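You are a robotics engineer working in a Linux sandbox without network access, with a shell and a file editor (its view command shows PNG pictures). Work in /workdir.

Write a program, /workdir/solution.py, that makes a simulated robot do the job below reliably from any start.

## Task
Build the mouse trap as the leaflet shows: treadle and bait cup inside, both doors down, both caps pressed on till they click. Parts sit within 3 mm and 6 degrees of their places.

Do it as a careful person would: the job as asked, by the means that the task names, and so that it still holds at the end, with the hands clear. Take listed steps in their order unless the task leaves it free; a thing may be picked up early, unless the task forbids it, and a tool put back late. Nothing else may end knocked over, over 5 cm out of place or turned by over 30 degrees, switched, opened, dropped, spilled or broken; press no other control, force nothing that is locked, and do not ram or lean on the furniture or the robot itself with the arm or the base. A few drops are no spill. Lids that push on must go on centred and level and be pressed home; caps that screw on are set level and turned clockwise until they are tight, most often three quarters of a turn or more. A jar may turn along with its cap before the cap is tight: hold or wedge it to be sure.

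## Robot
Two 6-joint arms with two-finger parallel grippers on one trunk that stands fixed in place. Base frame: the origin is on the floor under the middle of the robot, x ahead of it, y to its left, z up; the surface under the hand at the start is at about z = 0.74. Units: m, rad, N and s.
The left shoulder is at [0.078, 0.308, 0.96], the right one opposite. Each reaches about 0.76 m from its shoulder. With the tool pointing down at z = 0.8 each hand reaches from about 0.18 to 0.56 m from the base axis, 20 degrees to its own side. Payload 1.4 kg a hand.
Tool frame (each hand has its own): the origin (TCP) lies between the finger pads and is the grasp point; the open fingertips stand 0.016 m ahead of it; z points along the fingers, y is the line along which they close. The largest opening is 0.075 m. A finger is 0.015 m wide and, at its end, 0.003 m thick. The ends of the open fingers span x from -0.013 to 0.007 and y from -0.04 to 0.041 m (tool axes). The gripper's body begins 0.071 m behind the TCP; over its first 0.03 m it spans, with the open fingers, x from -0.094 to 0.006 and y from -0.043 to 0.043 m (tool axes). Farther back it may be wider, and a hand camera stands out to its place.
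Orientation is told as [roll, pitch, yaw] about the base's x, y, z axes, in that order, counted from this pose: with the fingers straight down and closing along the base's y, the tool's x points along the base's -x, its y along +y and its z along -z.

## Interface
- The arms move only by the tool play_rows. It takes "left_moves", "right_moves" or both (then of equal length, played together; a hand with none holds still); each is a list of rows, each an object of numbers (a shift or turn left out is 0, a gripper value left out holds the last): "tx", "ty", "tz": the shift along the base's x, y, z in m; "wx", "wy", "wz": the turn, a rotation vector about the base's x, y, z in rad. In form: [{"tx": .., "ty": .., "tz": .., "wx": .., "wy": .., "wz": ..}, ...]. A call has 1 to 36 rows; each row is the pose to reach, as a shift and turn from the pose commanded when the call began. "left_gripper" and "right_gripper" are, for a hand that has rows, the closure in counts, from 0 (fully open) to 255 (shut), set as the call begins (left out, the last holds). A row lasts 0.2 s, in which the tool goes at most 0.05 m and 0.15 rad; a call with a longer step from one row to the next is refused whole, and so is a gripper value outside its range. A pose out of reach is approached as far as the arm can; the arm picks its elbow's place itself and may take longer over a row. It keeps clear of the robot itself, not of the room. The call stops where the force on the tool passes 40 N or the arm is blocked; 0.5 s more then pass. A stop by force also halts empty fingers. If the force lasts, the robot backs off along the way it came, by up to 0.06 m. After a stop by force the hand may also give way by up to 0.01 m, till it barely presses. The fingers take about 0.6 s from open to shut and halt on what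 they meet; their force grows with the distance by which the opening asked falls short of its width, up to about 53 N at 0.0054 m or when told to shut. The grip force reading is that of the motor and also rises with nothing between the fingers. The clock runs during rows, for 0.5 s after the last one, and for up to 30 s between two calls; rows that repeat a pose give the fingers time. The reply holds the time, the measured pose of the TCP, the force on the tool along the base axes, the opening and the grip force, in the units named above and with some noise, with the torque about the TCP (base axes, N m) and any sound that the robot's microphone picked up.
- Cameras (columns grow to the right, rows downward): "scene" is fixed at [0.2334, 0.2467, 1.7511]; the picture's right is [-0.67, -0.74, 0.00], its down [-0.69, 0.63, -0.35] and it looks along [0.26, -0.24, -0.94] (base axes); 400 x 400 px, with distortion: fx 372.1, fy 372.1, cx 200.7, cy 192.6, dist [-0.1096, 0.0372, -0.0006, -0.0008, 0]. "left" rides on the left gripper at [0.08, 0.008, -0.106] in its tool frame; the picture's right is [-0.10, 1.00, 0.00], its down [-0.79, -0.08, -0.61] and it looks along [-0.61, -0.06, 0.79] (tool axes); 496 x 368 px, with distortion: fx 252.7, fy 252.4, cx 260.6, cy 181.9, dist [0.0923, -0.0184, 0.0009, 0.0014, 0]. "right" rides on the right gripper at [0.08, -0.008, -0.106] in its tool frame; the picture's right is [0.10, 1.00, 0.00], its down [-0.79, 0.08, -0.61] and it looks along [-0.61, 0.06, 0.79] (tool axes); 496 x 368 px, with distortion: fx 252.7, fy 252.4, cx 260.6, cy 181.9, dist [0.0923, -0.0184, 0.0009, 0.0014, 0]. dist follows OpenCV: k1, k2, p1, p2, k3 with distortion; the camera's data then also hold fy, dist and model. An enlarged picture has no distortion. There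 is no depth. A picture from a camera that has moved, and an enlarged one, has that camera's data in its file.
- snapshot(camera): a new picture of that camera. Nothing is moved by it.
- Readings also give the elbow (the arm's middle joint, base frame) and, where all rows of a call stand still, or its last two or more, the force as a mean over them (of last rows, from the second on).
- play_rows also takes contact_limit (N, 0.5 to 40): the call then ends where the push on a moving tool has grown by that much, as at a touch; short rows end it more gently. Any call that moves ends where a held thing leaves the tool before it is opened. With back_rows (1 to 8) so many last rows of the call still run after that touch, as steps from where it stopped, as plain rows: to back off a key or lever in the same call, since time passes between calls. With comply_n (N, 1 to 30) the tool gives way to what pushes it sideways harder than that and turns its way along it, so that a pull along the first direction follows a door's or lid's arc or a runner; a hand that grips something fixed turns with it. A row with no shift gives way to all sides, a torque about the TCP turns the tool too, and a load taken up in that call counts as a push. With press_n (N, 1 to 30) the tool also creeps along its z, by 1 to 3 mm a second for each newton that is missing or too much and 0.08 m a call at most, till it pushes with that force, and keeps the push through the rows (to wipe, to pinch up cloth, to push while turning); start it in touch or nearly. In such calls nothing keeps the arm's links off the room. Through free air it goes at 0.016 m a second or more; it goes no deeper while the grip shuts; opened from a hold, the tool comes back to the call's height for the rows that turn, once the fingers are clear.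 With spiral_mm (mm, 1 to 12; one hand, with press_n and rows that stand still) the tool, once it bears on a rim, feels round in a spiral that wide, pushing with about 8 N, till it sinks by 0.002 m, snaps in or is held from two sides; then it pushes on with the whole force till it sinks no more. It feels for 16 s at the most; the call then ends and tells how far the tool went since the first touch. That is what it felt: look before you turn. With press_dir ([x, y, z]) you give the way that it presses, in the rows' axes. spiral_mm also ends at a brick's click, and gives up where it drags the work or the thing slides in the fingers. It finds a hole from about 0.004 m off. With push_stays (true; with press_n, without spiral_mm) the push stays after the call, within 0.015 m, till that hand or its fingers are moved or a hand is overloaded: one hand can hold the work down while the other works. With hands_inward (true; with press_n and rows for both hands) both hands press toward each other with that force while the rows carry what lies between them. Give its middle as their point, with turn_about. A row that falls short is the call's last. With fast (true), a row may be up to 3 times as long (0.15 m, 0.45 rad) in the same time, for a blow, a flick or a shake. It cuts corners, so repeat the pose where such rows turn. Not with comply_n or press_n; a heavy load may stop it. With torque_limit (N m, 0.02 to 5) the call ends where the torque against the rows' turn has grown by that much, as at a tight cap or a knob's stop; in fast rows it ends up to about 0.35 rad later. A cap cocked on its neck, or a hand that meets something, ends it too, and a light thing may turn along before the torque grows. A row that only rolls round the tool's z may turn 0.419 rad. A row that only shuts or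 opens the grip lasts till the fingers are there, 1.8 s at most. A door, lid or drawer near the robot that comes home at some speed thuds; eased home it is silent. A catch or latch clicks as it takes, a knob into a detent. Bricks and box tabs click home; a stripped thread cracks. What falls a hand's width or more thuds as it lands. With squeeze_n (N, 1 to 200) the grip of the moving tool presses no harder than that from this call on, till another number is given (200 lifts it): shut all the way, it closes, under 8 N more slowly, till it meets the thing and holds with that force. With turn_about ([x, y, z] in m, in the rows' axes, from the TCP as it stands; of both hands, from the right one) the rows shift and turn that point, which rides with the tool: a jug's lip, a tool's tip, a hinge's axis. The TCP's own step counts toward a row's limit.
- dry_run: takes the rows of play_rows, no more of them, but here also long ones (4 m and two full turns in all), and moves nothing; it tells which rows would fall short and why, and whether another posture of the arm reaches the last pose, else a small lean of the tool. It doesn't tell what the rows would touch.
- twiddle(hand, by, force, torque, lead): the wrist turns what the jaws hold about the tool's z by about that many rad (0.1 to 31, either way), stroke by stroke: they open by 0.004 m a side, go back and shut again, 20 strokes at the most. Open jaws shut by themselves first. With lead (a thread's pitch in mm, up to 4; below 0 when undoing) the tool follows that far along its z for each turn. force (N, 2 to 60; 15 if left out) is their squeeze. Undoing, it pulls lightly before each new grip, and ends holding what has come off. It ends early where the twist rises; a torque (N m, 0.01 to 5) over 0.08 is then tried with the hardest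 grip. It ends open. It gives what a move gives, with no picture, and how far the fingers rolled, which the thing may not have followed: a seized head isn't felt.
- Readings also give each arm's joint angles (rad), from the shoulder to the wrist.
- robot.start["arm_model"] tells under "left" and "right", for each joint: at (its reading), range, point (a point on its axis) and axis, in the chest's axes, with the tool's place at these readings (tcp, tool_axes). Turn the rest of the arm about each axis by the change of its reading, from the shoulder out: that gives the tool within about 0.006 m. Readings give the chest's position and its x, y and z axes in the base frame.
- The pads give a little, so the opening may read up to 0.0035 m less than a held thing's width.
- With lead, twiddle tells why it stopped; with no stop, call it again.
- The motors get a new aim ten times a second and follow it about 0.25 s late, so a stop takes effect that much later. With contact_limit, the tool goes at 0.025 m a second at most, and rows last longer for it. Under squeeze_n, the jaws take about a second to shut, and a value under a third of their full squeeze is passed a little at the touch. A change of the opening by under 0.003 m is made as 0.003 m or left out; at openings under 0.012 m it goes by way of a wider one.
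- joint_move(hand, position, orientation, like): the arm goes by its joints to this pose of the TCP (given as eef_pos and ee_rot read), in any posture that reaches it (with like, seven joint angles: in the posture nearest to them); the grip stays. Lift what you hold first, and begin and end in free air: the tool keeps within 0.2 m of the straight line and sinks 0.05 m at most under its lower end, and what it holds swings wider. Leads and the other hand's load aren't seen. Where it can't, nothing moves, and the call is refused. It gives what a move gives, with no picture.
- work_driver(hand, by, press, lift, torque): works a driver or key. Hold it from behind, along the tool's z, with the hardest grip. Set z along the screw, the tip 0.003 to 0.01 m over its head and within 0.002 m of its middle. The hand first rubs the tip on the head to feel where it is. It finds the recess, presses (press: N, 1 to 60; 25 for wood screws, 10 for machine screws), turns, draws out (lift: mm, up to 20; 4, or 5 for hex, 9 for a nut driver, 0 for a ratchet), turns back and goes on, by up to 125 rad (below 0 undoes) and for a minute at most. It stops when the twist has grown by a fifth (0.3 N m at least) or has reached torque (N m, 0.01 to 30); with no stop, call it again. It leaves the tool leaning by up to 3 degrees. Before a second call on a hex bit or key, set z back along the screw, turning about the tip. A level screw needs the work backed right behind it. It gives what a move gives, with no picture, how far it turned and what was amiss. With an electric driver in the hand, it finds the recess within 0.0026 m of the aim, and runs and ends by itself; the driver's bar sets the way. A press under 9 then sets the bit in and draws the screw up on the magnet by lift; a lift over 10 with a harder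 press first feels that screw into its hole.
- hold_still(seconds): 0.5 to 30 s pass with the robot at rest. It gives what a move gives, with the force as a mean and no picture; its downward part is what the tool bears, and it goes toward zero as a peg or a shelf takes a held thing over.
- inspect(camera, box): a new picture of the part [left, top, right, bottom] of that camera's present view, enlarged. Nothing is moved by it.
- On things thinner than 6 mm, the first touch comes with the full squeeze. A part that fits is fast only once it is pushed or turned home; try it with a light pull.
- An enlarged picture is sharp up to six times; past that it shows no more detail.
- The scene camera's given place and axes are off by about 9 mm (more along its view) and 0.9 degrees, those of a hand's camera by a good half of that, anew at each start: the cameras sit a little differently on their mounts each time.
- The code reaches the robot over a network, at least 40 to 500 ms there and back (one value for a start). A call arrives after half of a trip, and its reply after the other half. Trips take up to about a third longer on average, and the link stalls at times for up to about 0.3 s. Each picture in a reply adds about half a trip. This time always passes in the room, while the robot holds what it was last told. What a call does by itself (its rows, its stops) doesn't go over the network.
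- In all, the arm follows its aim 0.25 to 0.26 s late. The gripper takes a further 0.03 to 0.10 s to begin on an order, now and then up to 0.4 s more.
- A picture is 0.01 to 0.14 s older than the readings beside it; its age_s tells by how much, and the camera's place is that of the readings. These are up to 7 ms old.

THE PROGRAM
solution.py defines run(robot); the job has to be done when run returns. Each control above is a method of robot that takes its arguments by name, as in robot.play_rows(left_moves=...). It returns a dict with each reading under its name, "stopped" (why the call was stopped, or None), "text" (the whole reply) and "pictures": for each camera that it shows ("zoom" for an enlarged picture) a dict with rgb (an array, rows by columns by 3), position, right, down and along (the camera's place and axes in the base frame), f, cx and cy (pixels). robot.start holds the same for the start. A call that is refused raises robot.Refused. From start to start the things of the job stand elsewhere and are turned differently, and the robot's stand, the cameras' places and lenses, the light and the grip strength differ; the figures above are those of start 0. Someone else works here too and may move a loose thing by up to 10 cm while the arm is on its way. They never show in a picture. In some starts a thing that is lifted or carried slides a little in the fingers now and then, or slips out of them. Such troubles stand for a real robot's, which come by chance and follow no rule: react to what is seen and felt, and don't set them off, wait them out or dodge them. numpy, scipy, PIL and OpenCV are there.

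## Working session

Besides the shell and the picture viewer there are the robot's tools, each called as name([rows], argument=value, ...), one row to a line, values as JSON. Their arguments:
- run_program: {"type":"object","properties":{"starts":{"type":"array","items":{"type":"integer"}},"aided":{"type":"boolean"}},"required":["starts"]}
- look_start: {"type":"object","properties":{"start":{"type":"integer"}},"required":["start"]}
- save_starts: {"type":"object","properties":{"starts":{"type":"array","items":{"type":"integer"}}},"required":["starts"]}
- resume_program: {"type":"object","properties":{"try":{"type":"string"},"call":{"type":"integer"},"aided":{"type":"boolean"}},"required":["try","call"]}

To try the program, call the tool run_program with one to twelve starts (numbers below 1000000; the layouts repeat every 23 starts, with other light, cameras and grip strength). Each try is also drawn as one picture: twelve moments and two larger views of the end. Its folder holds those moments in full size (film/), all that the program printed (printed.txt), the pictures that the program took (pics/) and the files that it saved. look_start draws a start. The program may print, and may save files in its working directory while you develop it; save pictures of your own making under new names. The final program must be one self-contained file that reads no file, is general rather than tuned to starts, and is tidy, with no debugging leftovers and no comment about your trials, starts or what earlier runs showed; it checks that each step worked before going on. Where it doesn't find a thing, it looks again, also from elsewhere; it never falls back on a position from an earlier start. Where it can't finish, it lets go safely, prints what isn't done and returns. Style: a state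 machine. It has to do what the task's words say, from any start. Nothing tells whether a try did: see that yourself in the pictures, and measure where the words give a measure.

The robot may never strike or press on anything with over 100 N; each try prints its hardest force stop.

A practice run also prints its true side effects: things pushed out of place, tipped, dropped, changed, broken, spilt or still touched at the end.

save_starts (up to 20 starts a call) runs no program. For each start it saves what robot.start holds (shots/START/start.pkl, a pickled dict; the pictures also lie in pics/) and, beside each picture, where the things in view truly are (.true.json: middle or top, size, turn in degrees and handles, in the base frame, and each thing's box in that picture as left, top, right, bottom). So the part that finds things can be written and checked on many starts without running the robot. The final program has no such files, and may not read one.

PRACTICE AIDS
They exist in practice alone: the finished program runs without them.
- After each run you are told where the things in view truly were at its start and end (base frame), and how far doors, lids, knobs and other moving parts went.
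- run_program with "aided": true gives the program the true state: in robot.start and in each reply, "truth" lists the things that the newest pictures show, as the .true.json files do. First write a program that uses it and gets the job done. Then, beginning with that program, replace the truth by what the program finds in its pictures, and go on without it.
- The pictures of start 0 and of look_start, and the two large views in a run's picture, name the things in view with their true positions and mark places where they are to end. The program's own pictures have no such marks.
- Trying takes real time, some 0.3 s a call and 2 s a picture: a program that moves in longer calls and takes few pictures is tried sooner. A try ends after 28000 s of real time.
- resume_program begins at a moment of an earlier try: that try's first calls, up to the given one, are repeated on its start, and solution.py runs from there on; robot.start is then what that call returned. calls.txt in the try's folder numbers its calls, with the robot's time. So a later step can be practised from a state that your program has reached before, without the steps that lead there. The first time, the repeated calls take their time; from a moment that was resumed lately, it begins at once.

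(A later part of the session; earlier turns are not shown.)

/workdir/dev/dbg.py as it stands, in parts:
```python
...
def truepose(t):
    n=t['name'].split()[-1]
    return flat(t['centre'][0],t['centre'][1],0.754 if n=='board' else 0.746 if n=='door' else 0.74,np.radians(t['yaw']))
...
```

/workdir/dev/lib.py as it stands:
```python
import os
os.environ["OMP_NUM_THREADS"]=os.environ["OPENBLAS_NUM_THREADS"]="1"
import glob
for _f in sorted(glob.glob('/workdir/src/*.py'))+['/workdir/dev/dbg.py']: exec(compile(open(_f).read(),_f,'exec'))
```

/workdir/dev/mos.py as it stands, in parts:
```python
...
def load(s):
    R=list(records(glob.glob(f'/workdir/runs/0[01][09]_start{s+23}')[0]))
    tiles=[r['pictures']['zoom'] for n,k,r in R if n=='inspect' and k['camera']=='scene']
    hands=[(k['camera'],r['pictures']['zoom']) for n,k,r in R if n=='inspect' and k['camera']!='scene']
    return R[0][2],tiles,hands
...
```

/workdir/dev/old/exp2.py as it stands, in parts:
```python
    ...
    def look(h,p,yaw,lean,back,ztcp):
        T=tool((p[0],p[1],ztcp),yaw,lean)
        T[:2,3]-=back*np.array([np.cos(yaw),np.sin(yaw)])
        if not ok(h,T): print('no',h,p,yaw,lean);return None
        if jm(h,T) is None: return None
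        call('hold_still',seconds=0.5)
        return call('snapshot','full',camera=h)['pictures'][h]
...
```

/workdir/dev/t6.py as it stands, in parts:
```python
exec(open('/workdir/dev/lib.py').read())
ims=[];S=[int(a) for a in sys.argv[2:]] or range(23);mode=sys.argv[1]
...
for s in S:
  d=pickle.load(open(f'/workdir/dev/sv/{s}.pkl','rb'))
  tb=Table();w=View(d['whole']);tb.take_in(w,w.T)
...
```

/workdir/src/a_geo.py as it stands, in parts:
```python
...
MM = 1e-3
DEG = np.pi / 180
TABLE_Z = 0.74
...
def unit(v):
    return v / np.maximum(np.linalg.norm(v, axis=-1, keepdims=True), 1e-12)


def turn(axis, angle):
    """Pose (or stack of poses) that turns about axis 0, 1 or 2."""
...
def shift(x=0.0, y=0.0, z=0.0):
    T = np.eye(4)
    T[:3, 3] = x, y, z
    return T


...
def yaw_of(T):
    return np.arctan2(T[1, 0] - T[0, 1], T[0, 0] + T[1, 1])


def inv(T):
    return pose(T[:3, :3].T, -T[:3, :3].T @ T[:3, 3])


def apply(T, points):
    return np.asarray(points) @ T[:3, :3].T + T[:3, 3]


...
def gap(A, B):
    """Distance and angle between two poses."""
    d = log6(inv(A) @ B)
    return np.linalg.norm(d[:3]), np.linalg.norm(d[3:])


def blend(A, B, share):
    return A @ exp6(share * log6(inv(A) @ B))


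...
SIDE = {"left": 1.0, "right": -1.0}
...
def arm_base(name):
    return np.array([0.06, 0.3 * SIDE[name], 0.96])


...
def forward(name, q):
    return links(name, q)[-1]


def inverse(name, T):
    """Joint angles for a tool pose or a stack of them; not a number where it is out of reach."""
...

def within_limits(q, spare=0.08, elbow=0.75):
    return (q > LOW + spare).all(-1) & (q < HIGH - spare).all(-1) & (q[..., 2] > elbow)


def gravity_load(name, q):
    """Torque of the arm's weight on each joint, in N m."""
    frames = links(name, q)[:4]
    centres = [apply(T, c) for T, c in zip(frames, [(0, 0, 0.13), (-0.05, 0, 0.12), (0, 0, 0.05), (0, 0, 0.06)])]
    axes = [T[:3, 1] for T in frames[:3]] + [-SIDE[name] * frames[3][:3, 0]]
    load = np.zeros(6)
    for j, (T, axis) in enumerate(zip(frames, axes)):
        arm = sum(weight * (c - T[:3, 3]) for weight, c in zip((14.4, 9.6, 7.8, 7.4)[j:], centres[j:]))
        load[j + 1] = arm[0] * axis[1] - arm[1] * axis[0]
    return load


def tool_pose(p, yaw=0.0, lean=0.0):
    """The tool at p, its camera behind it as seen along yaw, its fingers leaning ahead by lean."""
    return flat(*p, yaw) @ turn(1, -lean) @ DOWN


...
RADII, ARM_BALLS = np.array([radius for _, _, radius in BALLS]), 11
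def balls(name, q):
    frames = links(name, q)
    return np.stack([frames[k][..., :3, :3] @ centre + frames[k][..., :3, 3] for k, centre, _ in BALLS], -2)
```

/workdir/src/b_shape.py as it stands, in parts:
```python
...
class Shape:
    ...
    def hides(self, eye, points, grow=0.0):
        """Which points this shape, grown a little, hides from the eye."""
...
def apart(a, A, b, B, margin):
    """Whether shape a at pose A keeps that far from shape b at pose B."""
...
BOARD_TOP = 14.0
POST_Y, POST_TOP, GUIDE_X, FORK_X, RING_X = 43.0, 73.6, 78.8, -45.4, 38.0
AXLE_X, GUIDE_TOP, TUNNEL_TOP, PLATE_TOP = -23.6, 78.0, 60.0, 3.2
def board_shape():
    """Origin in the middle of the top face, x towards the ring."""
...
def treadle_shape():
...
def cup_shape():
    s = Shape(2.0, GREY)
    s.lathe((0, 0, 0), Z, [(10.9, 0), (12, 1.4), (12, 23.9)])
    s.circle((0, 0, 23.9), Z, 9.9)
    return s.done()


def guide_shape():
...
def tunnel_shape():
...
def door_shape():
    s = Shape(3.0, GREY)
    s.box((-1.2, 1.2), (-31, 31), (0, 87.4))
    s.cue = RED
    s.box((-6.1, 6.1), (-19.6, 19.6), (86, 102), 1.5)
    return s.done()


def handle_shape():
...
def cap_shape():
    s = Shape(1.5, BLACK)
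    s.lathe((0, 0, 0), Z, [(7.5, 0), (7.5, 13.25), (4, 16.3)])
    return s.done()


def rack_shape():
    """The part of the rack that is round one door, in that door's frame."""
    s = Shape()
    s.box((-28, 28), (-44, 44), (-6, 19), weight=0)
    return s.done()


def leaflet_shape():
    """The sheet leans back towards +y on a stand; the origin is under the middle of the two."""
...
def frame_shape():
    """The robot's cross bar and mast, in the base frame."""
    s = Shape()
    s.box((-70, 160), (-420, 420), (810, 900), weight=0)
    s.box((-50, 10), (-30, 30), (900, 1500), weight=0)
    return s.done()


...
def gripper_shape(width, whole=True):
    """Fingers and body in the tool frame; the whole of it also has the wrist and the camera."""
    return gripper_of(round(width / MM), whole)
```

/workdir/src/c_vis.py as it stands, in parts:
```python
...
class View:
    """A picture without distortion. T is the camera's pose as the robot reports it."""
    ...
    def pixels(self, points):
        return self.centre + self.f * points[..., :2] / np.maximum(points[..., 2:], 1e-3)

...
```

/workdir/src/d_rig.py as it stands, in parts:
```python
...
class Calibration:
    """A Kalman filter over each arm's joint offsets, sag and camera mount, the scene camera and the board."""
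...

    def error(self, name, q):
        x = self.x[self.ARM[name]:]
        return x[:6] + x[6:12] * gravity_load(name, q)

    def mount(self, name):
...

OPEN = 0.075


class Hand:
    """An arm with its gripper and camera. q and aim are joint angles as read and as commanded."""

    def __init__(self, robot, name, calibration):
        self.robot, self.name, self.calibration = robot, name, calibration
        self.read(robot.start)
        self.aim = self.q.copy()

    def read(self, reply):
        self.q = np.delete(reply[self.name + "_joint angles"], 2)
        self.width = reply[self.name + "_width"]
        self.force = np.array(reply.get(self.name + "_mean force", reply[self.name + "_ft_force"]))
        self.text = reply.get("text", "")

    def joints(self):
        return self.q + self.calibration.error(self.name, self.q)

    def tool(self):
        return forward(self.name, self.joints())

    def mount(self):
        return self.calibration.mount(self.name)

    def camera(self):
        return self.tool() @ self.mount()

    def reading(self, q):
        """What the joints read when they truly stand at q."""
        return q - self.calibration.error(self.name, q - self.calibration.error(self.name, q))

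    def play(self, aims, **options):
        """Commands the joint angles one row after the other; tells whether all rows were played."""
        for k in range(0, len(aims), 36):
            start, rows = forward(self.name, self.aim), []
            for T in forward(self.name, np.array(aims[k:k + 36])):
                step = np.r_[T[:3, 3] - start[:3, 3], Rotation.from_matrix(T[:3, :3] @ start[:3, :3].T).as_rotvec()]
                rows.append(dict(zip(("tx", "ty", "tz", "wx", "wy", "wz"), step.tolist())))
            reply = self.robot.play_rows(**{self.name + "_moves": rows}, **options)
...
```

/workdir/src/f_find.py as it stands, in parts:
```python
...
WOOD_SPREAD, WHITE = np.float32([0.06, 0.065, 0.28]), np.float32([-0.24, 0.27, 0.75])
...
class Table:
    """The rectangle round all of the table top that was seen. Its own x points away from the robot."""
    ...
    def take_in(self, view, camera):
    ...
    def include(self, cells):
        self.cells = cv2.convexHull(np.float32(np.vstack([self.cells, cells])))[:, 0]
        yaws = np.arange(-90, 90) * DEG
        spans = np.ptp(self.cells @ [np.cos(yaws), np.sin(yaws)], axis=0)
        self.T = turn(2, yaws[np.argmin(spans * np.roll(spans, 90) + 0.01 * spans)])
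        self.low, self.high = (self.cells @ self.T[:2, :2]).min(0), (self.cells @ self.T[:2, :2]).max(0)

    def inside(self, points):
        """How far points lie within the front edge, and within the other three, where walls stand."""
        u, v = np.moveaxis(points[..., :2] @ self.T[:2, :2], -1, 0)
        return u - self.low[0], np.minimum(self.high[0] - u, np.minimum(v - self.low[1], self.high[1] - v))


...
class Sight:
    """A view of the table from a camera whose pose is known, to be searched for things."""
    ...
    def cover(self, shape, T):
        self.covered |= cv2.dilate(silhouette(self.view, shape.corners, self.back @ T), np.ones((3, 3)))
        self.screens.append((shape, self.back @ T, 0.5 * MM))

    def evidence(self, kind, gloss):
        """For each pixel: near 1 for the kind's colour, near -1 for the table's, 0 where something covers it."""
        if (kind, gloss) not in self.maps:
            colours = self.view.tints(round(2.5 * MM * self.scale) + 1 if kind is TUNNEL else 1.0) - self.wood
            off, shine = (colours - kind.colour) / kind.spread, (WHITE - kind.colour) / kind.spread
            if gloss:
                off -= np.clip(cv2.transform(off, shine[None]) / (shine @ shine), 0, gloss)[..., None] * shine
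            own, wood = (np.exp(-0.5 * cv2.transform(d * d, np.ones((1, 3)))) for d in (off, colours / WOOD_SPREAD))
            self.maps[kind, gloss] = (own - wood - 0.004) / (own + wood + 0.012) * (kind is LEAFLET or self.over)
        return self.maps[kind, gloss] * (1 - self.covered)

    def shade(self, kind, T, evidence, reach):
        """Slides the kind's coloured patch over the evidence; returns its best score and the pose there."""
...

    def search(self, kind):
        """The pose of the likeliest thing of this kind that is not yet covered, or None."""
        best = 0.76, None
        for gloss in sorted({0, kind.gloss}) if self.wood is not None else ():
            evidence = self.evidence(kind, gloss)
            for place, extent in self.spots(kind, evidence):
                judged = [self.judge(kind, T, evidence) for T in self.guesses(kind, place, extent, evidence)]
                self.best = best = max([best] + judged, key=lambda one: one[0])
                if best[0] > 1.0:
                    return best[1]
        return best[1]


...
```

View /workdir/dev/o2.png

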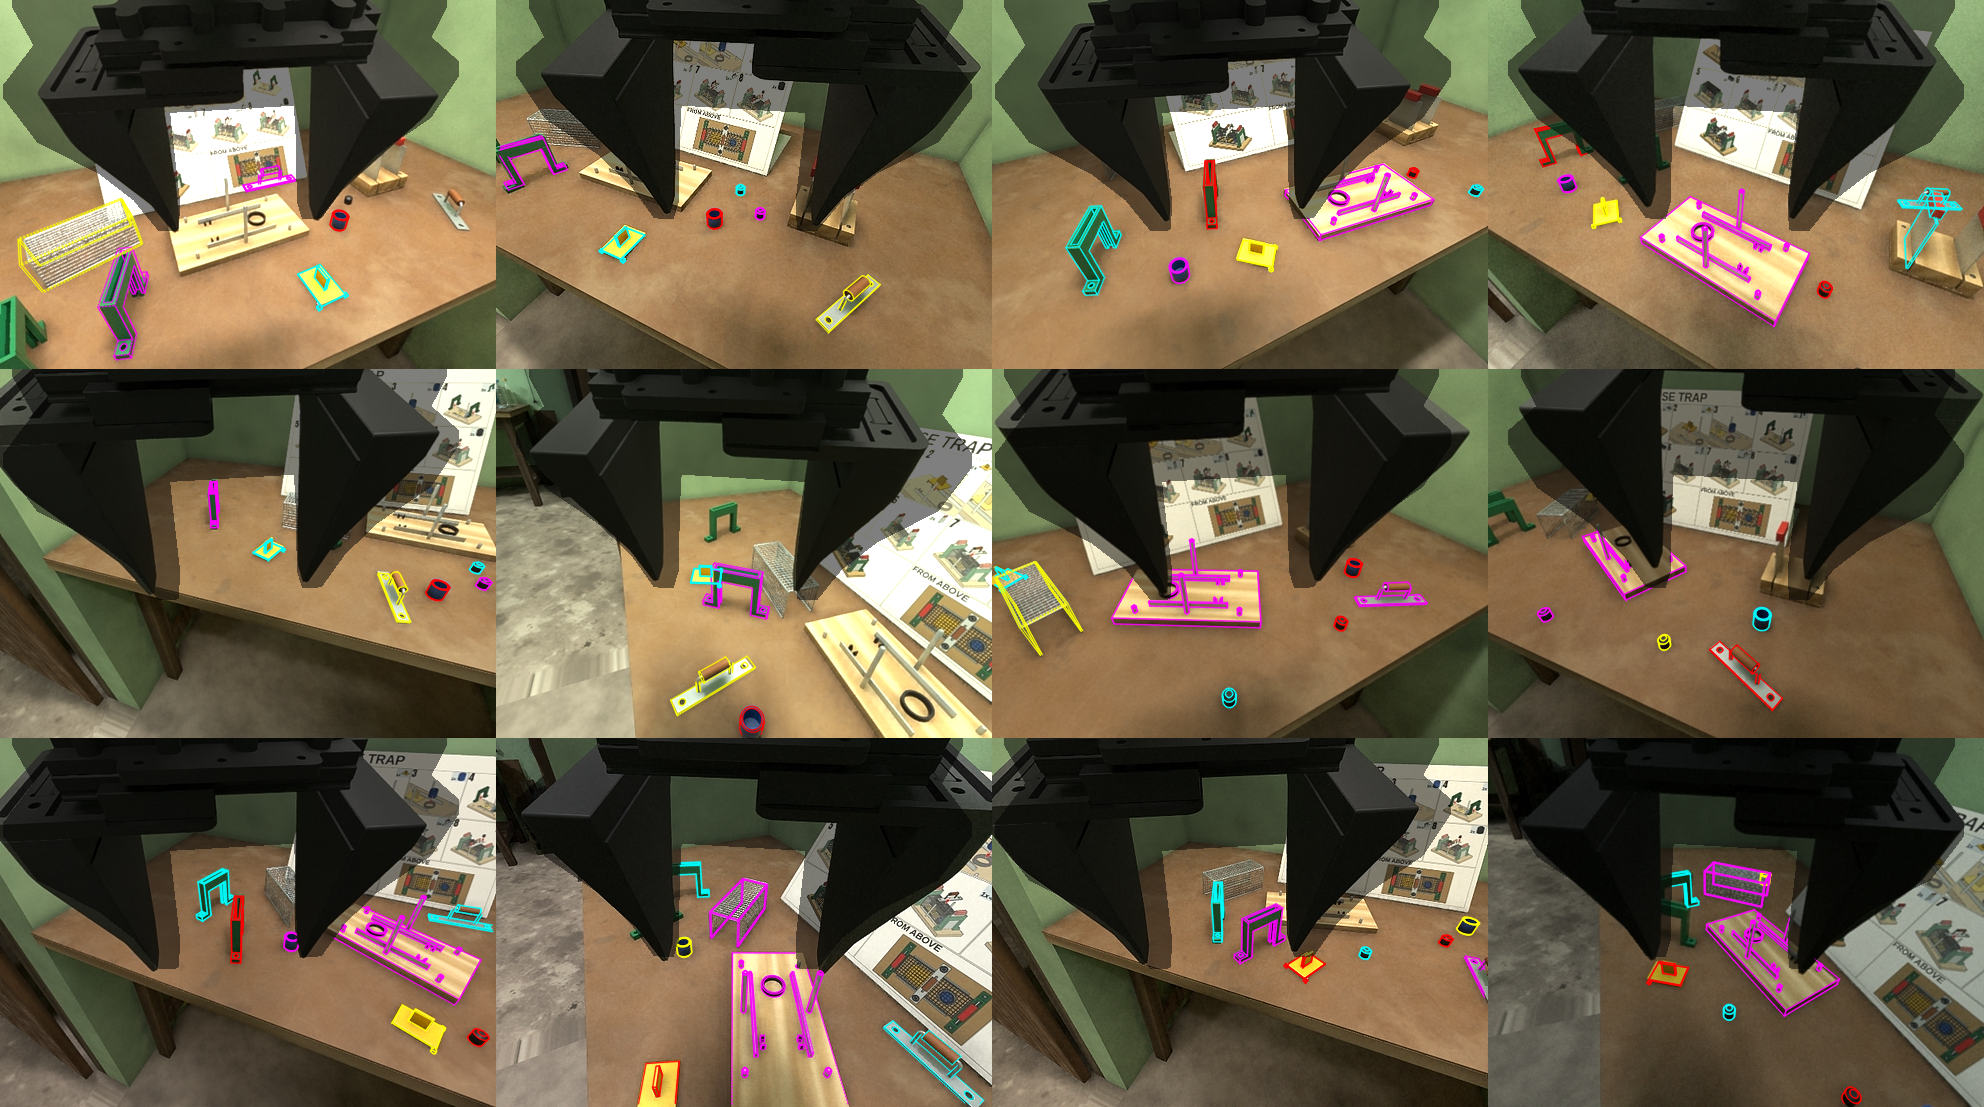

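```bash
cd /workdir; cat > src/e_kinds.py <<'E'


# ---------------------------------------------------------------- the things of the job

PAD = shift(-1.5 * MM, 0, 8 * MM)
LEANS = (-15, 0, 12, 24, 36, 48, 60)


class Grip:
    """A way to hold a thing. G is the tool's pose in the thing's frame, and cost tells how awkward it is."""

    def __init__(self, G, width, lean, cost):
        self.G, self.width, self.lean, self.cost = G, width, lean, cost
        self.opening = min(OPEN, width + 20 * MM)
        self.release = max(width + 10 * MM, 13 * MM)


def grips(point, yaws, width, cost=0.0, leans=LEANS):
    """Grips on a spot that is width mm thick. point is (x, y, height of the fingertips) in mm."""
    found = []
    for yaw in yaws:
        for lean in leans:
            G = tool_pose(np.array(point) * MM, yaw * DEG, lean * DEG) @ inv(PAD)
            tips = apply(G, gripper_shape(0).corners[0])[:, 2].min()
            found.append(Grip(shift(z=point[2] * MM - tips) @ G, width * MM, lean * DEG, cost + ((lean - 8) / 40) ** 2))
    return found


class Look:
    """Redness, blueness and lightness against the table's, their spread, and the solids that have this colour.

    A highlight takes the colour up to the share gloss of the way to white.
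    """

    def __init__(self, colour, spread, gloss=0.0, solids=slice(None)):
        self.colour, self.spread, self.gloss, self.solids = np.float32(colour), np.float32(spread), gloss, solids


class Kind:
    """A sort of thing. It is the same folds times in a turn, and its origin rests that many mm above the table."""

    def __init__(self, name, shape, count=0, folds=1, look=None, holds=(), rest=0.0, squeeze=200, berth=4.0):
        self.name, self.shape, self.count, self.folds, self.look, self.grips = name, shape, count, folds, look, holds
        self.rest, self.squeeze, self.berth = TABLE_Z + rest * MM, squeeze, berth * MM
        self.turns, self.round = turn(2, np.arange(folds) * 2 * np.pi / folds), folds > 2
        self.patch = shape.corners[look.solids] if look else None


FRAME = Kind("robot's frame", frame_shape())
RACK = Kind("door rack", rack_shape())
LEAFLET = Kind("leaflet", leaflet_shape(), 1, 1, Look((-0.2, 0.22, 0.6), (0.06, 0.1, 0.25), 0, slice(1)), berth=15)
BOARD = Kind("board", board_shape(), 1, 1, Look((-0.08, -0.03, 0.44), (0.06, 0.09, 0.15), 0.5, slice(1)),
             [grip for y in (-POST_Y, POST_Y) for grip in grips((0, y, 42), range(0, 360, 30), 6, 0, (5, 30, 50))],
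             rest=BOARD_TOP, berth=2.5)
DOOR = Kind("door", door_shape(), 2, 2, Look((0.72, 0.1, -0.15), (0.2, 0.2, 0.35), 0.4, slice(1, 2)),
            grips((0, 0, 86), [90], 12.2) + grips((0, 0, 86), [0], 39.2, 0.2), rest=6)
GUIDE = Kind("guide", guide_shape(), 2, 2, Look((-0.8, -0.13, -0.5), (0.13, 0.15, 0.3), 0.8),
             grips((0, 0, 57), [90], 16) + grips((0, -22, 57), [90], 16, 0.5, LEANS[-3:]))
TREADLE = Kind("treadle", treadle_shape(), 1, 1, Look((-0.09, -0.7, 0.3), (0.1, 0.22, 0.3), 0.4, slice(2)),
               grips((1.5, 0, 10), [0, 180], 3.6) + grips((1.5, 0, 10), [90, 270], 20.5, 0.3))
CUP = Kind("cup", cup_shape(), 1, 24, Look((-0.5, 0.7, -0.4), (0.16, 0.18, 0.35), 0.4),
           grips((0, 0, 10), [0], 24), squeeze=20)
TUNNEL = Kind("tunnel", tunnel_shape(), 1, 2, Look((-0.19, 0.19, 0.04), (0.07, 0.08, 0.2), 0.3),
              [grip for x in (-52, -35, -18, 18, 35) for grip in grips((x, 0, 36), [0], 56, (x / 60) ** 2)])
HANDLE = Kind("handle", handle_shape(), 1, 2, Look((-0.25, 0.26, 0.25), (0.07, 0.09, 0.25), 1, slice(1)),
              grips((0, 0, 21), [90], 12.9) + grips((0, 0, 13), [0], 47.9, 0.6))
CAP = Kind("cap", cap_shape(), 2, 24, Look((-0.17, 0.19, -0.8), (0.08, 0.1, 0.3), 0.3), grips((0, 0, 2.5), [0], 15))
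PARTS = DOOR, GUIDE, TREADLE, CUP, TUNNEL, HANDLE, CAP


class Seat:
    """A part's place on the board, in mm. The part is lined up gate mm above it, just clear of what it meets."""

    def __init__(self, kind, place, gate):
        self.kind, self.T, self.gate = kind, shift(*np.array(place) * MM), gate * MM


LEAFLET_STEPS = ([Seat(TREADLE, (FORK_X - AXLE_X, 0, 0), 12.5), Seat(CUP, (RING_X, 0, 0), 10.5)]
                 + [Seat(GUIDE, (x, 0, 0), 14.5) for x in (-GUIDE_X, GUIDE_X)]
                 + [Seat(TUNNEL, (0, 0, 0), GUIDE_TOP + 3.5)]
                 + [Seat(DOOR, (x, 0, 0), GUIDE_TOP + 3.5) for x in (-GUIDE_X, GUIDE_X)]
                 + [Seat(HANDLE, (0, 0, TUNNEL_TOP), POST_TOP - TUNNEL_TOP + 3.5)]
                 + [Seat(CAP, (0, y, TUNNEL_TOP + PLATE_TOP), 13.5) for y in (-POST_Y, POST_Y)])


class Thing:
    """A thing at world pose T. Once it is built in, it has a seat, and local is its pose on the board."""

    def __init__(self, kind, T):
        self.kind, self.shape, self.T, self.seat, self.local = kind, kind.shape, T, None, None
E
python - <<'E'
s=open('/workdir/src/f_find.py').read()
s=s.replace("""            off, shine = (colours - kind.colour) / kind.spread, (WHITE - kind.colour) / kind.spread""","""            off, shine = ((colour - kind.look.colour) / kind.look.spread for colour in (colours, WHITE))""").replace("kind.gloss","kind.look.gloss")
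s=s.replace("self.best = best = max","best = max")
s=s.replace('''    def search(self, kind):''','''    def bare(self, thing):
        """Whether the bare table shows where this thing should be."""
        kind = thing.kind
        if self.wood is None:
            return False
        evidence, T = self.evidence(kind, kind.look.gloss), thing.T
        return self.shade(kind, T, evidence, 0)[0] < -0.5 and self.shade(kind, T, evidence, 8 * MM * self.scale)[0] < 0

    def search(self, kind):''')
open('/workdir/src/f_find.py','w').write(s)

s=open('/workdir/src/d_rig.py').read()
s=s[:s.index('OPEN = 0.075')]+'''OPEN = 0.075
REST = np.array([0, -0.5, 2.1, 1.25, np.pi / 2, 0])


class Trouble(Exception):
    """Something keeps the present step from going on."""


class Hand:
    """An arm with its gripper and camera.

    q and aim are the joint angles as read and as commanded, and lag is how far the one trails the other. load is
    the thing in the fingers, hold its pose in the tool frame, and held the mean and prior for measuring that pose.
    """

    def __init__(self, robot, name, calibration):
        self.robot, self.name, self.calibration = robot, name, calibration
        self.lens = View(robot.start["pictures"][name])
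        self.read(robot.start)
        self.aim, self.lag = self.q.copy(), np.zeros(6)
        self.load = self.hold = self.held = None

    def read(self, reply):
        self.q = np.delete(reply[self.name + "_joint angles"], 2)
        self.width = reply[self.name + "_width"]
        self.text = reply.get("text", "")

    def joints(self):
        return self.q + self.calibration.error(self.name, self.q)

    def tool(self):
        return forward(self.name, self.joints())

    def mount(self):
        return self.calibration.mount(self.name)

    def camera(self):
        return self.tool() @ self.mount()

    def command(self, q):
        """What to command for the joints to come to stand at q."""
        return q - self.calibration.error(self.name, q - self.calibration.error(self.name, q)) + self.lag

    def allows(self, q):
        return within_limits(q, 0.1, 0.75) & within_limits(q - self.calibration.offsets(self.name), 0.1, 0.6)

    def strain(self, T):
        """How awkward tool poses are for this arm; infinite where it cannot take them."""
        q = inverse(self.name, T)
        cost = ((np.maximum(1.3 - q[..., 2], 0) / 0.55) ** 2 + 0.5 * (q[..., 3] / 1.45) ** 8
                + 0.5 * (q[..., 4] - np.pi / 2) ** 2 + 0.7 * (q[..., 5] / 1.95) ** 6)
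        return np.where(self.allows(q), cost, np.inf)

    def play(self, aims, **options):
        """Commands the joint angles one row after the other; tells whether all rows were played."""
        for k in range(0, len(aims), 36):
            start, rows = forward(self.name, self.aim), []
            for T in forward(self.name, np.array(aims[k:k + 36])):
                step = np.r_[T[:3, 3] - start[:3, 3], Rotation.from_matrix(T[:3, :3] @ start[:3, :3].T).as_rotvec()]
                rows.append(dict(zip(("tx", "ty", "tz", "wx", "wy", "wz"), step.tolist())))
            reply = self.robot.play_rows(**{self.name + "_moves": rows}, **options)
            self.read(reply)
            self.aim = self.q.copy() if reply["stopped"] else np.array(aims[k:k + 36][-1])
            if reply["stopped"]:
                return False
        return True

    def steps(self, aims, stride):
        """The way through these commanded joint angles, cut into rows that go no farther than stride."""
        if not np.isfinite(aims).all():
            raise Trouble("a pose is out of reach")
        rows = [self.aim]
        for aim in aims:
            way = forward(self.name, np.linspace(rows[-1], aim, 7))
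            longest = max(max(d / stride, a / min(0.12, 5 * stride)) for d, a in map(gap, way, way[1:]))
            rows += list(np.linspace(rows[-1], aim, int(6 * longest) + 2)[1:])
        return rows[1:]

    def follow(self, way, stride, **options):
        return self.play(self.steps([self.command(q) for q in way], stride), **options)

    def line(self, T):
        """Joint angles along the straight way from the present tool pose to T."""
        start = self.tool()
        shares = np.linspace(0, 1, int(gap(start, T)[0] / (10 * MM)) + 2)[1:]
        return [inverse(self.name, blend(start, T, share)) for share in shares]

    def settle(self, T):
        """Comes to T from a little above, each joint always from the same side, so that friction acts alike."""
        q = inverse(self.name, T)
        up = 3 * (q - inverse(self.name, shift(z=-5 * MM) @ T))
        back, aim = np.where(np.abs(up) > 0.016, up, np.where(up < -0.003, -0.016, 0.016)), self.command(q)
        if not self.play(self.steps([aim + back], 0.015) + [aim + back * k / 3 for k in (3, 2, 1, 0)]):
            raise Trouble("the hand met something")
        self.lag = self.aim - self.q

    def grip(self, width, squeeze=200):
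        counts = round(255 * (1 - np.clip(width, 0, OPEN) / OPEN))
        self.play([self.aim] * 7, squeeze_n=squeeze, **{self.name + "_gripper": counts})

    def picture(self, points=None, margin=0):
        """A picture that frames these world points with a margin in pixels, or else the whole view."""
        size = self.lens.size
        middle, span = size / 2, size
        if points is not None:
            uv = np.clip(self.lens.pixels(apply(inv(self.camera()), points)), 0, size)
            span = size * np.clip(((np.ptp(uv, axis=0) + 2 * margin) / size).max(), 0.42, 1)
            middle = np.clip((uv.min(0) + uv.max(0)) / 2, span / 2, size - span / 2)
        box = np.r_[middle - span / 2, middle + span / 2].round().astype(int).tolist()
        return View(self.robot.inspect(camera=self.name, box=box)["pictures"]["zoom"])
'''
s=s.replace('''    def error(self, name, q):
        x = self.x[self.ARM[name]:]
        return x[:6] + x[6:12] * gravity_load(name, q)
''','''    def offsets(self, name):
        return self.x[self.ARM[name]:][:6]

    def error(self, name, q):
        return self.offsets(name) + self.x[self.ARM[name]:][6:12] * gravity_load(name, q)
''')
open('/workdir/src/d_rig.py','w').write(s)
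s=open('/workdir/src/a_geo.py').read()
s=s.replace("spare=0.08, elbow=0.75","spare, elbow")
s=s.replace('''def gravity_load''','''def gravity_load''')
open('/workdir/src/a_geo.py','w').write(s)
E
cat > src/g_world.py <<'E'


# ---------------------------------------------------------------- what stands where

SAFE_Z = TABLE_Z + 0.11
TUCKED = np.array([-0.15, 1.75, 1.2])


def lowest(shape, T):
    return (shape.hull @ T[2, :3]).min() + T[2, 3]


def arms_apart(name, q, other, other_q):
    distances = np.linalg.norm(balls(name, q)[..., None, :] - balls(other, other_q), axis=-1)
    return (distances - RADII - RADII[:, None]).min() > 0.025


class World:
    """The table and all that is known to stand on it. ghosts are false sightings."""

    def __init__(self):
        self.table, self.frame, self.ghosts = Table(), Thing(FRAME, np.eye(4)), []
        self.things, self.board = [self.frame], None

    def of(self, *kinds):
        return [thing for thing in self.things if thing.kind in kinds]

    def loose(self, *kinds):
        return [thing for thing in self.of(*kinds or PARTS) if not thing.seat]

    def assembly(self):
        return [self.board] + [thing for thing in self.things if thing.seat]

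    def with_riders(self, thing):
        return self.assembly() if thing is self.board else [thing]

    def open_seats(self):
        return [seat for seat in LEAFLET_STEPS if all(thing.seat is not seat for thing in self.things)]

    def add(self, kind, T):
        thing = Thing(kind, T)
        self.things.append(thing)
        if kind is BOARD:
            self.board = thing
        if kind in PARTS:
            self.table.include(T[:2, 3] + 0.08 * unit(T[:2, 3]))
        return thing

    def put_board(self, T):
        self.board.T = T
        for thing in self.assembly()[1:]:
            thing.T = T @ thing.local

    def in_way(self, name, q, bodies, skip=(), margin=0.0):
        """The things that the arm at q comes too near to. bodies are (shape, pose in the tool frame), gripper first.

        The table and the walls count as the robot's frame, which cannot be moved either.
        """
        tool, centres, radii = forward(name, q), balls(name, q)[:ARM_BALLS], RADII[:ARM_BALLS] + margin
        bodies = [(shape, tool @ at) for shape, at in bodies]
        corners = np.vstack([apply(T, shape.hull) for shape, T in bodies])
        if (corners[:, 2].min() < TABLE_Z + margin or apply(tool, bodies[0][0].corners[-1])[:, 2].min() < TABLE_Z + 0.008
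                or self.table.inside(corners)[1].min() < 0.02 or (self.table.inside(centres)[1] < radii).any()):
            return [self.frame]
        return [thing for thing in self.things if thing not in skip and (
            any(not apart(shape, T, thing.shape, thing.T, margin + thing.kind.berth) for shape, T in bodies)
            or thing is not self.frame and (thing.shape.distance(apply(inv(thing.T), centres)) < radii).any())]

    def route(self, hand, goal, other):
        """Joint angles to pass on a clear way from the arm's present ones to the goal, or None."""
        start, name = hand.joints(), hand.name
        bodies = [(gripper_shape(hand.width), np.eye(4))] + ([(hand.load.shape, hand.hold)] if hand.load else [])
        skip = self.with_riders(hand.load) if hand.load else []
        floor = TABLE_Z if hand.load and hand.load.kind is BOARD else SAFE_Z - 0.025
        ends = [forward(name, q) for q in (start, goal)]
        floor = min([floor] + [lowest(shape, T @ at) - 0.005 for shape, at in bodies for T in ends])

        def clear(q):
            T = forward(name, q)
            margin = min(0.016, 0.2 * min(np.linalg.norm(T[:3, 3] - end[:3, 3]) for end in ends) - 0.003)
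            return (min(lowest(shape, T @ at) for shape, at in bodies) > floor
                    and arms_apart(name, q, other.name, other.joints()) and not self.in_way(name, q, bodies, skip, margin))

        for share in (0, 0.1, 0.2, 0.4, 0.7, 1):
            way = np.array([start, start, goal, goal])
            way[1:3, 1:4] += share * (TUCKED - way[1:3, 1:4])
            if all(clear(q) for a, b in zip(way, way[1:])
                   for q in np.linspace(a, b, int((np.abs(b - a) * [2, 2, 2, 1, 1, 0.6]).max() / 0.1) + 2)[1:]):
                return way[1:] if share else way[3:]
        return None

    def room(self, shape, poses, others):
        """How far a shape at each of these poses stays from the others and from the table's edges, seen from above."""
        cell, corner = 0.004, np.array([-0.1, -1.0])
        cells = np.dstack(np.mgrid[:325, :500]) * cell + corner
        free = np.uint8(np.minimum(*self.table.inside(cells)) > 0.01)
        for other in others:
            for corners in other.shape.corners:
                ij = np.int32(np.rint((apply(other.T, corners)[:, :2] - corner) / cell))
                cv2.fillConvexPoly(free, cv2.convexHull(ij[:, ::-1].copy()), 0)
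        distance = cv2.distanceTransform(free, cv2.DIST_L2, 5) * cell
        counts = ((shape.high - shape.low) / 0.02).astype(int) + 2
        foot = np.stack(np.meshgrid(*map(np.linspace, shape.low[:2], shape.high[:2], counts[:2]))).reshape(2, -1)
        ij = np.rint((poses[:, :2, :2] @ foot + poses[:, :2, 3:] - corner[:, None]) / cell).astype(int)
        return distance[ij[:, 0].clip(0, 324), ij[:, 1].clip(0, 499)].min(1)
E
cat > src/h_plan.py <<'E'


# ---------------------------------------------------------------- planning

DETOUR = 2.5


def way_up(hand, tool, rise, height):
    """Joint angles from a tool pose up by height, or None. Above rise the hand may be drawn in to stay in reach."""
    inward, way = unit((arm_base(hand.name) - tool[:3, 3]) * [1, 1, 0]), []
    for dz in np.linspace(0, height, int(height / 0.022) + 2):
        pulls = np.arange(0, 0.1 if dz > rise else 0.001, 0.005)
        q = inverse(hand.name, np.array([shift(*(pull * inward + dz * Z)) @ tool for pull in pulls]))
        if not hand.allows(q).any():
            return None
        way.append(q[np.argmax(hand.allows(q))])
    return way


def rise_at(kind, seat=None):
    """How far a thing has to go straight up to be well clear of where it stands."""
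    return seat.gate + 0.02 if seat else 0.04 if kind is DOOR else 0.02


class Hold:
    """A hand holding a thing at pose T by a grip, the way up from there, and the loose things that are in the way."""

    def __init__(self, hand, thing, grip, T, seat, cost, way, blockers):
        self.hand, self.thing, self.grip, self.T, self.seat = hand, thing, grip, T, seat
        self.cost, self.way, self.blockers = cost, way, blockers


class Planner:
    """Chooses the next thing to move, as a pair of holds: where it is taken and where it is put."""

    def __init__(self, world, hands):
        self.world, self.hands = world, hands
        self.failed, self.board_moves = [], 0

    def strains(self, hand, kind, poses, grip, seat=None):
        """The strain of holding a thing at each pose, in each of its like turns."""
        tools = poses[..., None, :, :] @ kind.turns @ grip.G
        return np.maximum(hand.strain(tools), hand.strain(shift(z=rise_at(kind, seat)) @ tools))

    def hidden(self, hand, thing, T, grip):
        """The share of a thing at pose T that other things hide from the camera of the hand that holds it."""
        points = apply(T, thing.shape.points[::len(thing.shape.points) // 20 + 1])
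        eye, hidden = (T @ grip.G @ hand.mount())[:3, 3], np.zeros(len(points), bool)
        for other in self.world.things:
            if other is not thing and np.linalg.norm(other.T[:2, 3] - T[:2, 3]) < 0.2:
                hidden |= other.shape.hides(apply(inv(other.T), eye), apply(inv(other.T), points))
        return hidden.mean()

    def hold(self, hand, thing, grip, T, seat=None):
        """The best hold with this hand and grip on the thing at pose T, or None."""
        kind, world, best = thing.kind, self.world, None
        strains, rise = self.strains(hand, kind, T, grip, seat), rise_at(kind, seat)
        gripper = [(gripper_shape(grip.release if seat else grip.opening), np.eye(4))]
        skip = [thing] if T is thing.T else world.with_riders(thing)
        for k in np.argsort(strains)[:12]:
            if strains[k] >= (best.cost if best else np.inf):
                break
            at = T @ kind.turns[k]
            tool = at @ grip.G
            floor = min(lowest(gripper[0][0], tool), np.inf if kind is BOARD else lowest(thing.shape, at))
            way = way_up(hand, tool, rise, max(rise + 0.01, SAFE_Z - floor))
            if way is None:
                continue
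            blockers = {one for q in way for one in world.in_way(hand.name, q, gripper, skip, -1.5 * MM * bool(seat))}
            if all(one in world.loose() and one.kind is not DOOR for one in blockers):
                cost = (strains[k] + DETOUR * len(blockers)
                        + 3 * self.hidden(hand, thing, shift(z=seat.gate - 0.004 if seat else 0.004) @ at, grip)
                        + sum(one is hand and gap(pose, tool)[0] < 0.02 and gap(pose, tool)[1] < 0.15
                              for one, pose in self.failed))
                if not best or cost < best.cost:
                    best = Hold(hand, thing, grip, at, seat, cost, way, [one for one in world.things if one in blockers])
        return best

    def holds(self, thing, T, seat=None):
        found = [self.hold(hand, thing, grip, T, seat) for hand in self.hands for grip in thing.kind.grips]
        return sorted(filter(None, found), key=lambda hold: hold.cost + hold.grip.cost)

    def spots(self, kind, yaws):
        """Poses all over the table."""
        x, y, yaw = np.meshgrid(np.arange(0.2, 0.72, 0.025), np.arange(-0.6, 0.6, 0.025), yaws)
        poses = turn(2, yaw.ravel())
        poses[:, :3, 3] = np.c_[x.ravel(), y.ravel(), np.full(x.size, kind.rest)]
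        return poses[np.minimum(*self.world.table.inside(poses[:, :3, 3])) > 0.04]

    def set_down(self, picks, onward=(), reserved=()):
        """The best pair of one of the picks and a hold on a free spot, from which one of the onward holds follows."""
        thing, best = picks[0].thing, (np.inf, None, None)
        kind, world = thing.kind, self.world
        spots = self.spots(kind, [0] if kind.round else np.arange(0, 360 / kind.folds, 30) * DEG)
        room = world.room(kind.shape, spots, [one for one in world.things + list(reserved) if one is not thing])
        spots, room = spots[room > 0.025], room[room > 0.025]
        crowd = 12 * np.maximum(0.11 - room, 0) + 0.5 * np.linalg.norm(spots[:, :2, 3] - thing.T[:2, 3], axis=1)
        there, on = (np.array([hold.cost + hold.grip.cost + self.strains(hold.hand, kind, spots, hold.grip).min(1)
                               for hold in holds[:6]]) for holds in (picks, onward or picks))
        estimates = crowd + there.min(0) + on.min(0)
        for n in np.argsort(estimates)[:150]:
            if estimates[n] >= best[0] - 0.2:
                break
            pick, last = picks[np.argmin(there[:, n])], (onward or picks)[np.argmin(on[:, n])]
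            place, again = (self.hold(hold.hand, thing, hold.grip, spots[n]) for hold in (pick, last))
            if place and again and not place.blockers:
                cost = crowd[n] + pick.cost + pick.grip.cost + place.cost + again.cost + last.cost + last.grip.cost
                best = min(best, (cost, pick, place), key=lambda option: option[0])
        return best

    def cleared(self, pick, place, depth=2):
        """The move itself, or the one that first takes a loose thing out of its way."""
        for hold in (pick, place):
            if hold.blockers:
                space = Thing(Kind("hand", gripper_shape(hold.grip.opening)), hold.T @ hold.grip.G)
                return self.aside(hold.blockers[0], [space], depth)
        return pick, place

    def aside(self, thing, reserved, depth=2):
        picks = self.holds(thing, thing.T)
        _, pick, place = self.set_down(picks, (), reserved) if picks and depth else (None, None, None)
        return pick and self.cleared(pick, place, depth - 1)

    def part_move(self, seat):
        """The next move that brings a part to this seat, or nearer to it; None if there is none."""
        options, things = [], self.world.loose(seat.kind)
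        for thing in things:
            picks, places = self.holds(thing, thing.T), self.holds(thing, self.world.board.T @ seat.T, seat)
            direct = [(pick.cost + place.cost + 2 * pick.grip.cost, pick, place) for pick in picks for place in places
                      if pick.hand is place.hand and pick.grip is place.grip]
            options += direct
            if picks and places and seat.kind is not DOOR and all(option[0] > DETOUR + 0.5 for option in direct):
                cost, pick, place = self.set_down(picks, places)
                options += [(cost + DETOUR, pick, place)] if pick else []
        moves = (self.cleared(pick, place) for _, pick, place in sorted(options, key=lambda option: option[0])[:4])
        return next(filter(None, moves), None)

    def board_costs(self, poses):
        """An estimate of how awkward the rest of the work is with the board at each of these poses."""
        total = np.zeros(len(poses))
        for seat in self.world.open_seats():
            kind, best = seat.kind, np.full(len(poses), 12.0)
            if kind not in (GUIDE, TUNNEL, DOOR, HANDLE):
                continue
            starts = np.array([thing.T for thing in self.world.loose(kind)])
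            for hand in self.hands:
                for grip in kind.grips:
                    if 0 <= grip.lean < 50 * DEG and grip.cost < 1.3:
                        pick = self.strains(hand, kind, starts, grip).min(1).mean() + grip.cost
                        pick = pick if kind is DOOR else min(pick, DETOUR)
                        place = self.strains(hand, kind, poses @ seat.T, grip, seat).min(1) + grip.cost
                        best = np.minimum(best, pick + 1.5 * place)
            total += best
        return total

    def board_move(self, worth):
        """A move that brings the board to a place that is better by more than worth, or makes room there."""
        world, board = self.world, self.world.board
        now = self.board_costs(board.T[None])[0] - worth
        if now < 0 or self.board_moves > 2:
            return None
        spots = self.spots(BOARD, yaw_of(board.T) + np.arange(-90, 91, 15) * DEG)
        spots = spots[np.hypot(spots[:, 0, 3], spots[:, 1, 3]) < 0.58]
        spots = spots[world.room(board.shape, spots, world.of(FRAME, RACK, LEAFLET)) > 0.02]
        costs = (self.board_costs(spots) + 3 * np.linalg.norm(spots[:, :2, 3] - board.T[:2, 3], axis=1)
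                 + np.array([abs(yaw_of(inv(board.T) @ T)) for T in spots]))
        spots, costs, loose = spots[costs < now], costs[costs < now], world.loose()
        room = np.array([world.room(board.shape, spots, [thing]) for thing in loose])
        costs += np.where(room < 0.014, DETOUR, 15 * np.maximum(0.035 - room, 0)).sum(0)
        picks = self.holds(board, board.T) if (costs < now).any() else []
        for n in np.argsort(costs)[:40 if picks else 0]:
            if costs[n] >= now:
                break
            usable = [(pick.cost + pick.grip.cost + self.strains(pick.hand, BOARD, spots[n], pick.grip)[0], pick)
                      for pick in picks]
            for cost, pick in sorted(usable, key=lambda option: option[0])[:3]:
                place = self.hold(pick.hand, board, pick.grip, spots[n])
                if place:
                    crowding = [thing for thing, distance in zip(loose, room[:, n]) if distance < 0.014]
                    move = self.aside(crowding[0], [Thing(BOARD, spots[n])]) if crowding else self.cleared(pick, place)
                    if move:
                        return move
        return None

    def next_move(self):
        seat = self.world.open_seats()[0]
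        bare = len(self.world.assembly()) == 1
        return (bare and self.board_move(DETOUR) or self.part_move(seat)
                or not any(thing.seat for thing in self.world.of(TUNNEL)) and self.board_move(0.5) or None)
E
cat > dev/t7.py <<'E'
exec(open('/workdir/dev/lib.py').read())
S=[int(a) for a in sys.argv[1:]] or range(23)
K={k.name:k for k in PARTS+(BOARD,LEAFLET)}
class R: pass
for s in S:
    d=pickle.load(open(f'/workdir/dev/sv/{s}.pkl','rb'));r=R();r.start=d['start'];cal=Calibration(np.eye(4));hands=[Hand(r,n,cal) for n in SIDE]
    for h in hands: h.q=REST.copy()
    W=World();w=View(d['whole']);tb=Table();tb.take_in(w,w.T);si=Sight(w,w.T,tb);L=si.search(LEAFLET);si.cover(LEAFLET.shape,L);B=si.search(BOARD)
    tB=truepose([t for t in d['things'] if 'board' in t['name']][0]);off=shift(*(tB[:3,3]-B[:3,3])) if B is not None else np.eye(4)
    W.table.take_in(w,off@w.T);W.add(LEAFLET,off@L)
    for t in d['things']:
        k=K.get(t['name'].split()[-1])
        if k and k is not LEAFLET:
            W.add(k,truepose(t))
            if k is DOOR: W.add(RACK,truepose(t))
    P=Planner(W,hands);out='';t0=time.time();n=0
    while W.open_seats() and n<25:
        n+=1;mv=P.next_move()
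        if not mv: out+=' STUCK at '+W.open_seats()[0].kind.name;break
        a,b=mv;th=a.thing;h=a.hand;o=[x for x in hands if x is not h][0]
        rt=''
        for x in hands: x.q=REST.copy();x.load=None
        h.width=a.grip.opening
        if W.route(h,a.way[-1],o) is None: rt+='!a'
        h.q=a.way[-1]-cal.error(h.name,a.way[-1]);h.load=th;h.hold=inv(a.grip.G);h.width=a.grip.width
        if W.route(h,b.way[-1],o) is None: rt+='!b'
        out+=' %s:%s%.0f(%.1f,%.1f)%s'%(th.kind.name[:3],h.name[0].upper(),a.grip.lean/DEG,a.cost,b.cost,rt)
        if b.seat: th.seat=b.seat;th.local=inv(W.board.T)@b.T;th.T=b.T
        else:
            out+='>[%.2f %.2f %.0f]'%(*b.T[:2,3],yaw_of(inv(a.T)@b.T)/DEG)
            if th is W.board: out+='from[%.2f %.2f]'%tuple(a.T[:2,3]);W.put_board(b.T);P.board_moves+=1
            else: th.T=b.T
    print(s,'%.0fs'%(time.time()-t0),out,flush=True)
E
timeout 550 python dev/t7.py 0 2 4 6 8 > /tmp/1.txt 2>&1 & timeout 550 python dev/t7.py 1 3 5 7 10 >/tmp/2.txt 2>&1; wait; cat /tmp/1.txt /tmp/2.txt
```

```text
0 19s  boa:L30(0.0,0.0)>[0.38 -0.12 0]from[0.53 0.10] tre:L24(0.0,0.0) cup:R12(0.0,0.0) gui:L12(0.0,0.1) gui:L12(0.0,0.0)>[0.45 0.13 44] gui:R36(0.1,0.0) tun:L24(0.5,0.2) doo:R24(0.8,0.1) doo:R24(0.8,0.0) han:R12(0.0,0.0) cap:R12(0.1,0.0) cap:R24(0.2,0.3)
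2 10s  boa:R30(0.0,0.0)>[0.40 -0.32 0]from[0.49 0.04] tre:R12(0.0,0.2) cup:R12(0.0,0.0) gui:R48(0.5,0.0) gui:L12(0.0,0.0)>[0.42 0.05 -59] gui:R24(0.1,0.0) STUCK at tunnel
4 11s  tre:R24(0.0,0.1) cup:L24(0.0,0.0) gui:L48(0.0,1.2) gui:L24(0.0,0.1) tun:L60(0.3,0.2)!b>[0.42 0.10 27] tun:R24(0.2,0.1) doo:R24(0.8,0.0) doo:R24(0.9,0.2) STUCK at handle
6 22s  han:L12(0.0,0.0)>[0.45 0.55 78] boa:L5(0.2,0.0)>[0.40 0.05 0]from[0.54 0.15] tre:L24(0.7,0.1) cup:R48(0.2,0.0) gui:L12(0.0,0.0) gui:L12(0.0,0.2) tun:L12(0.0,0.1) doo:R48(0.8,0.6) doo:R24(1.0,0.1) han:L12(0.0,0.0) cap:R12(0.0,0.1) cap:R24(0.0,0.4)
8 3s  boa:L5(0.1,0.1)>[0.45 0.03 45]from[0.53 0.13] STUCK at treadle
1 19s  han:R12(0.0,0.0)>[0.42 -0.37 -114] boa:L5(0.2,0.0)>[0.42 0.03 15]from[0.51 0.07] tre:L48(1.2,0.0)>[0.38 -0.22 -119] tre:R12(0.1,0.1) cup:L12(0.0,0.0) gui:L24(0.0,0.4) gui:L12(0.0,0.0) boa:R5(0.3,0.6)>[0.42 -0.02 0]from[0.42 0.03] STUCK at tunnel
3 25s  boa:L30(0.1,0.0)>[0.40 0.08 30]from[0.56 0.14] tre:R24(0.0,0.0)>[0.38 -0.35 38] tre:R12(0.0,0.7) cup:L12(0.0,0.0) gui:L12(0.0,0.4) gui:L12(0.0,0.0) tun:L12(0.0,0.0) doo:R24(0.8,0.2) doo:R36(0.8,0.2) han:R24(0.0,0.0) cap:L0(0.0,0.1) cap:R12(0.0,0.1)
5 29s  han:R12(0.1,0.0)>[0.40 -0.37 -114] boa:L30(0.0,0.0)>[0.35 -0.07 -15]from[0.54 0.05] tre:L12(0.1,0.0) cup:L24(0.0,0.0) gui:L12(0.0,0.0) gui:L36(0.1,0.7) tun:L12(0.0,0.1) doo:R12(0.8,0.2) doo:R12(0.9,0.0) han:R12(0.0,0.0) cap:R12(0.0,0.0) cap:R0(0.2,0.1)
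7 16s  tre:R36(0.0,0.0)>[0.38 -0.60 -55] tre:R12(0.1,0.0) cup:R12(0.0,0.0) gui:R12(0.5,0.1) gui:L60(0.3,0.0)>[0.45 -0.07 -5] gui:R12(0.0,0.0) tun:R24(0.0,0.1) doo:R24(0.8,0.3) doo:R12(0.8,0.1) han:R12(0.0,0.0) cap:R12(0.0,0.0) cap:R0(0.0,0.1)
10 8s  tre:R12(0.0,0.0) cup:R24(0.0,0.0) gui:L36(0.0,0.2)!b gui:L48(1.1,0.3) tun:R36(0.1,0.0) doo:R0(0.8,0.2) STUCK at door
```

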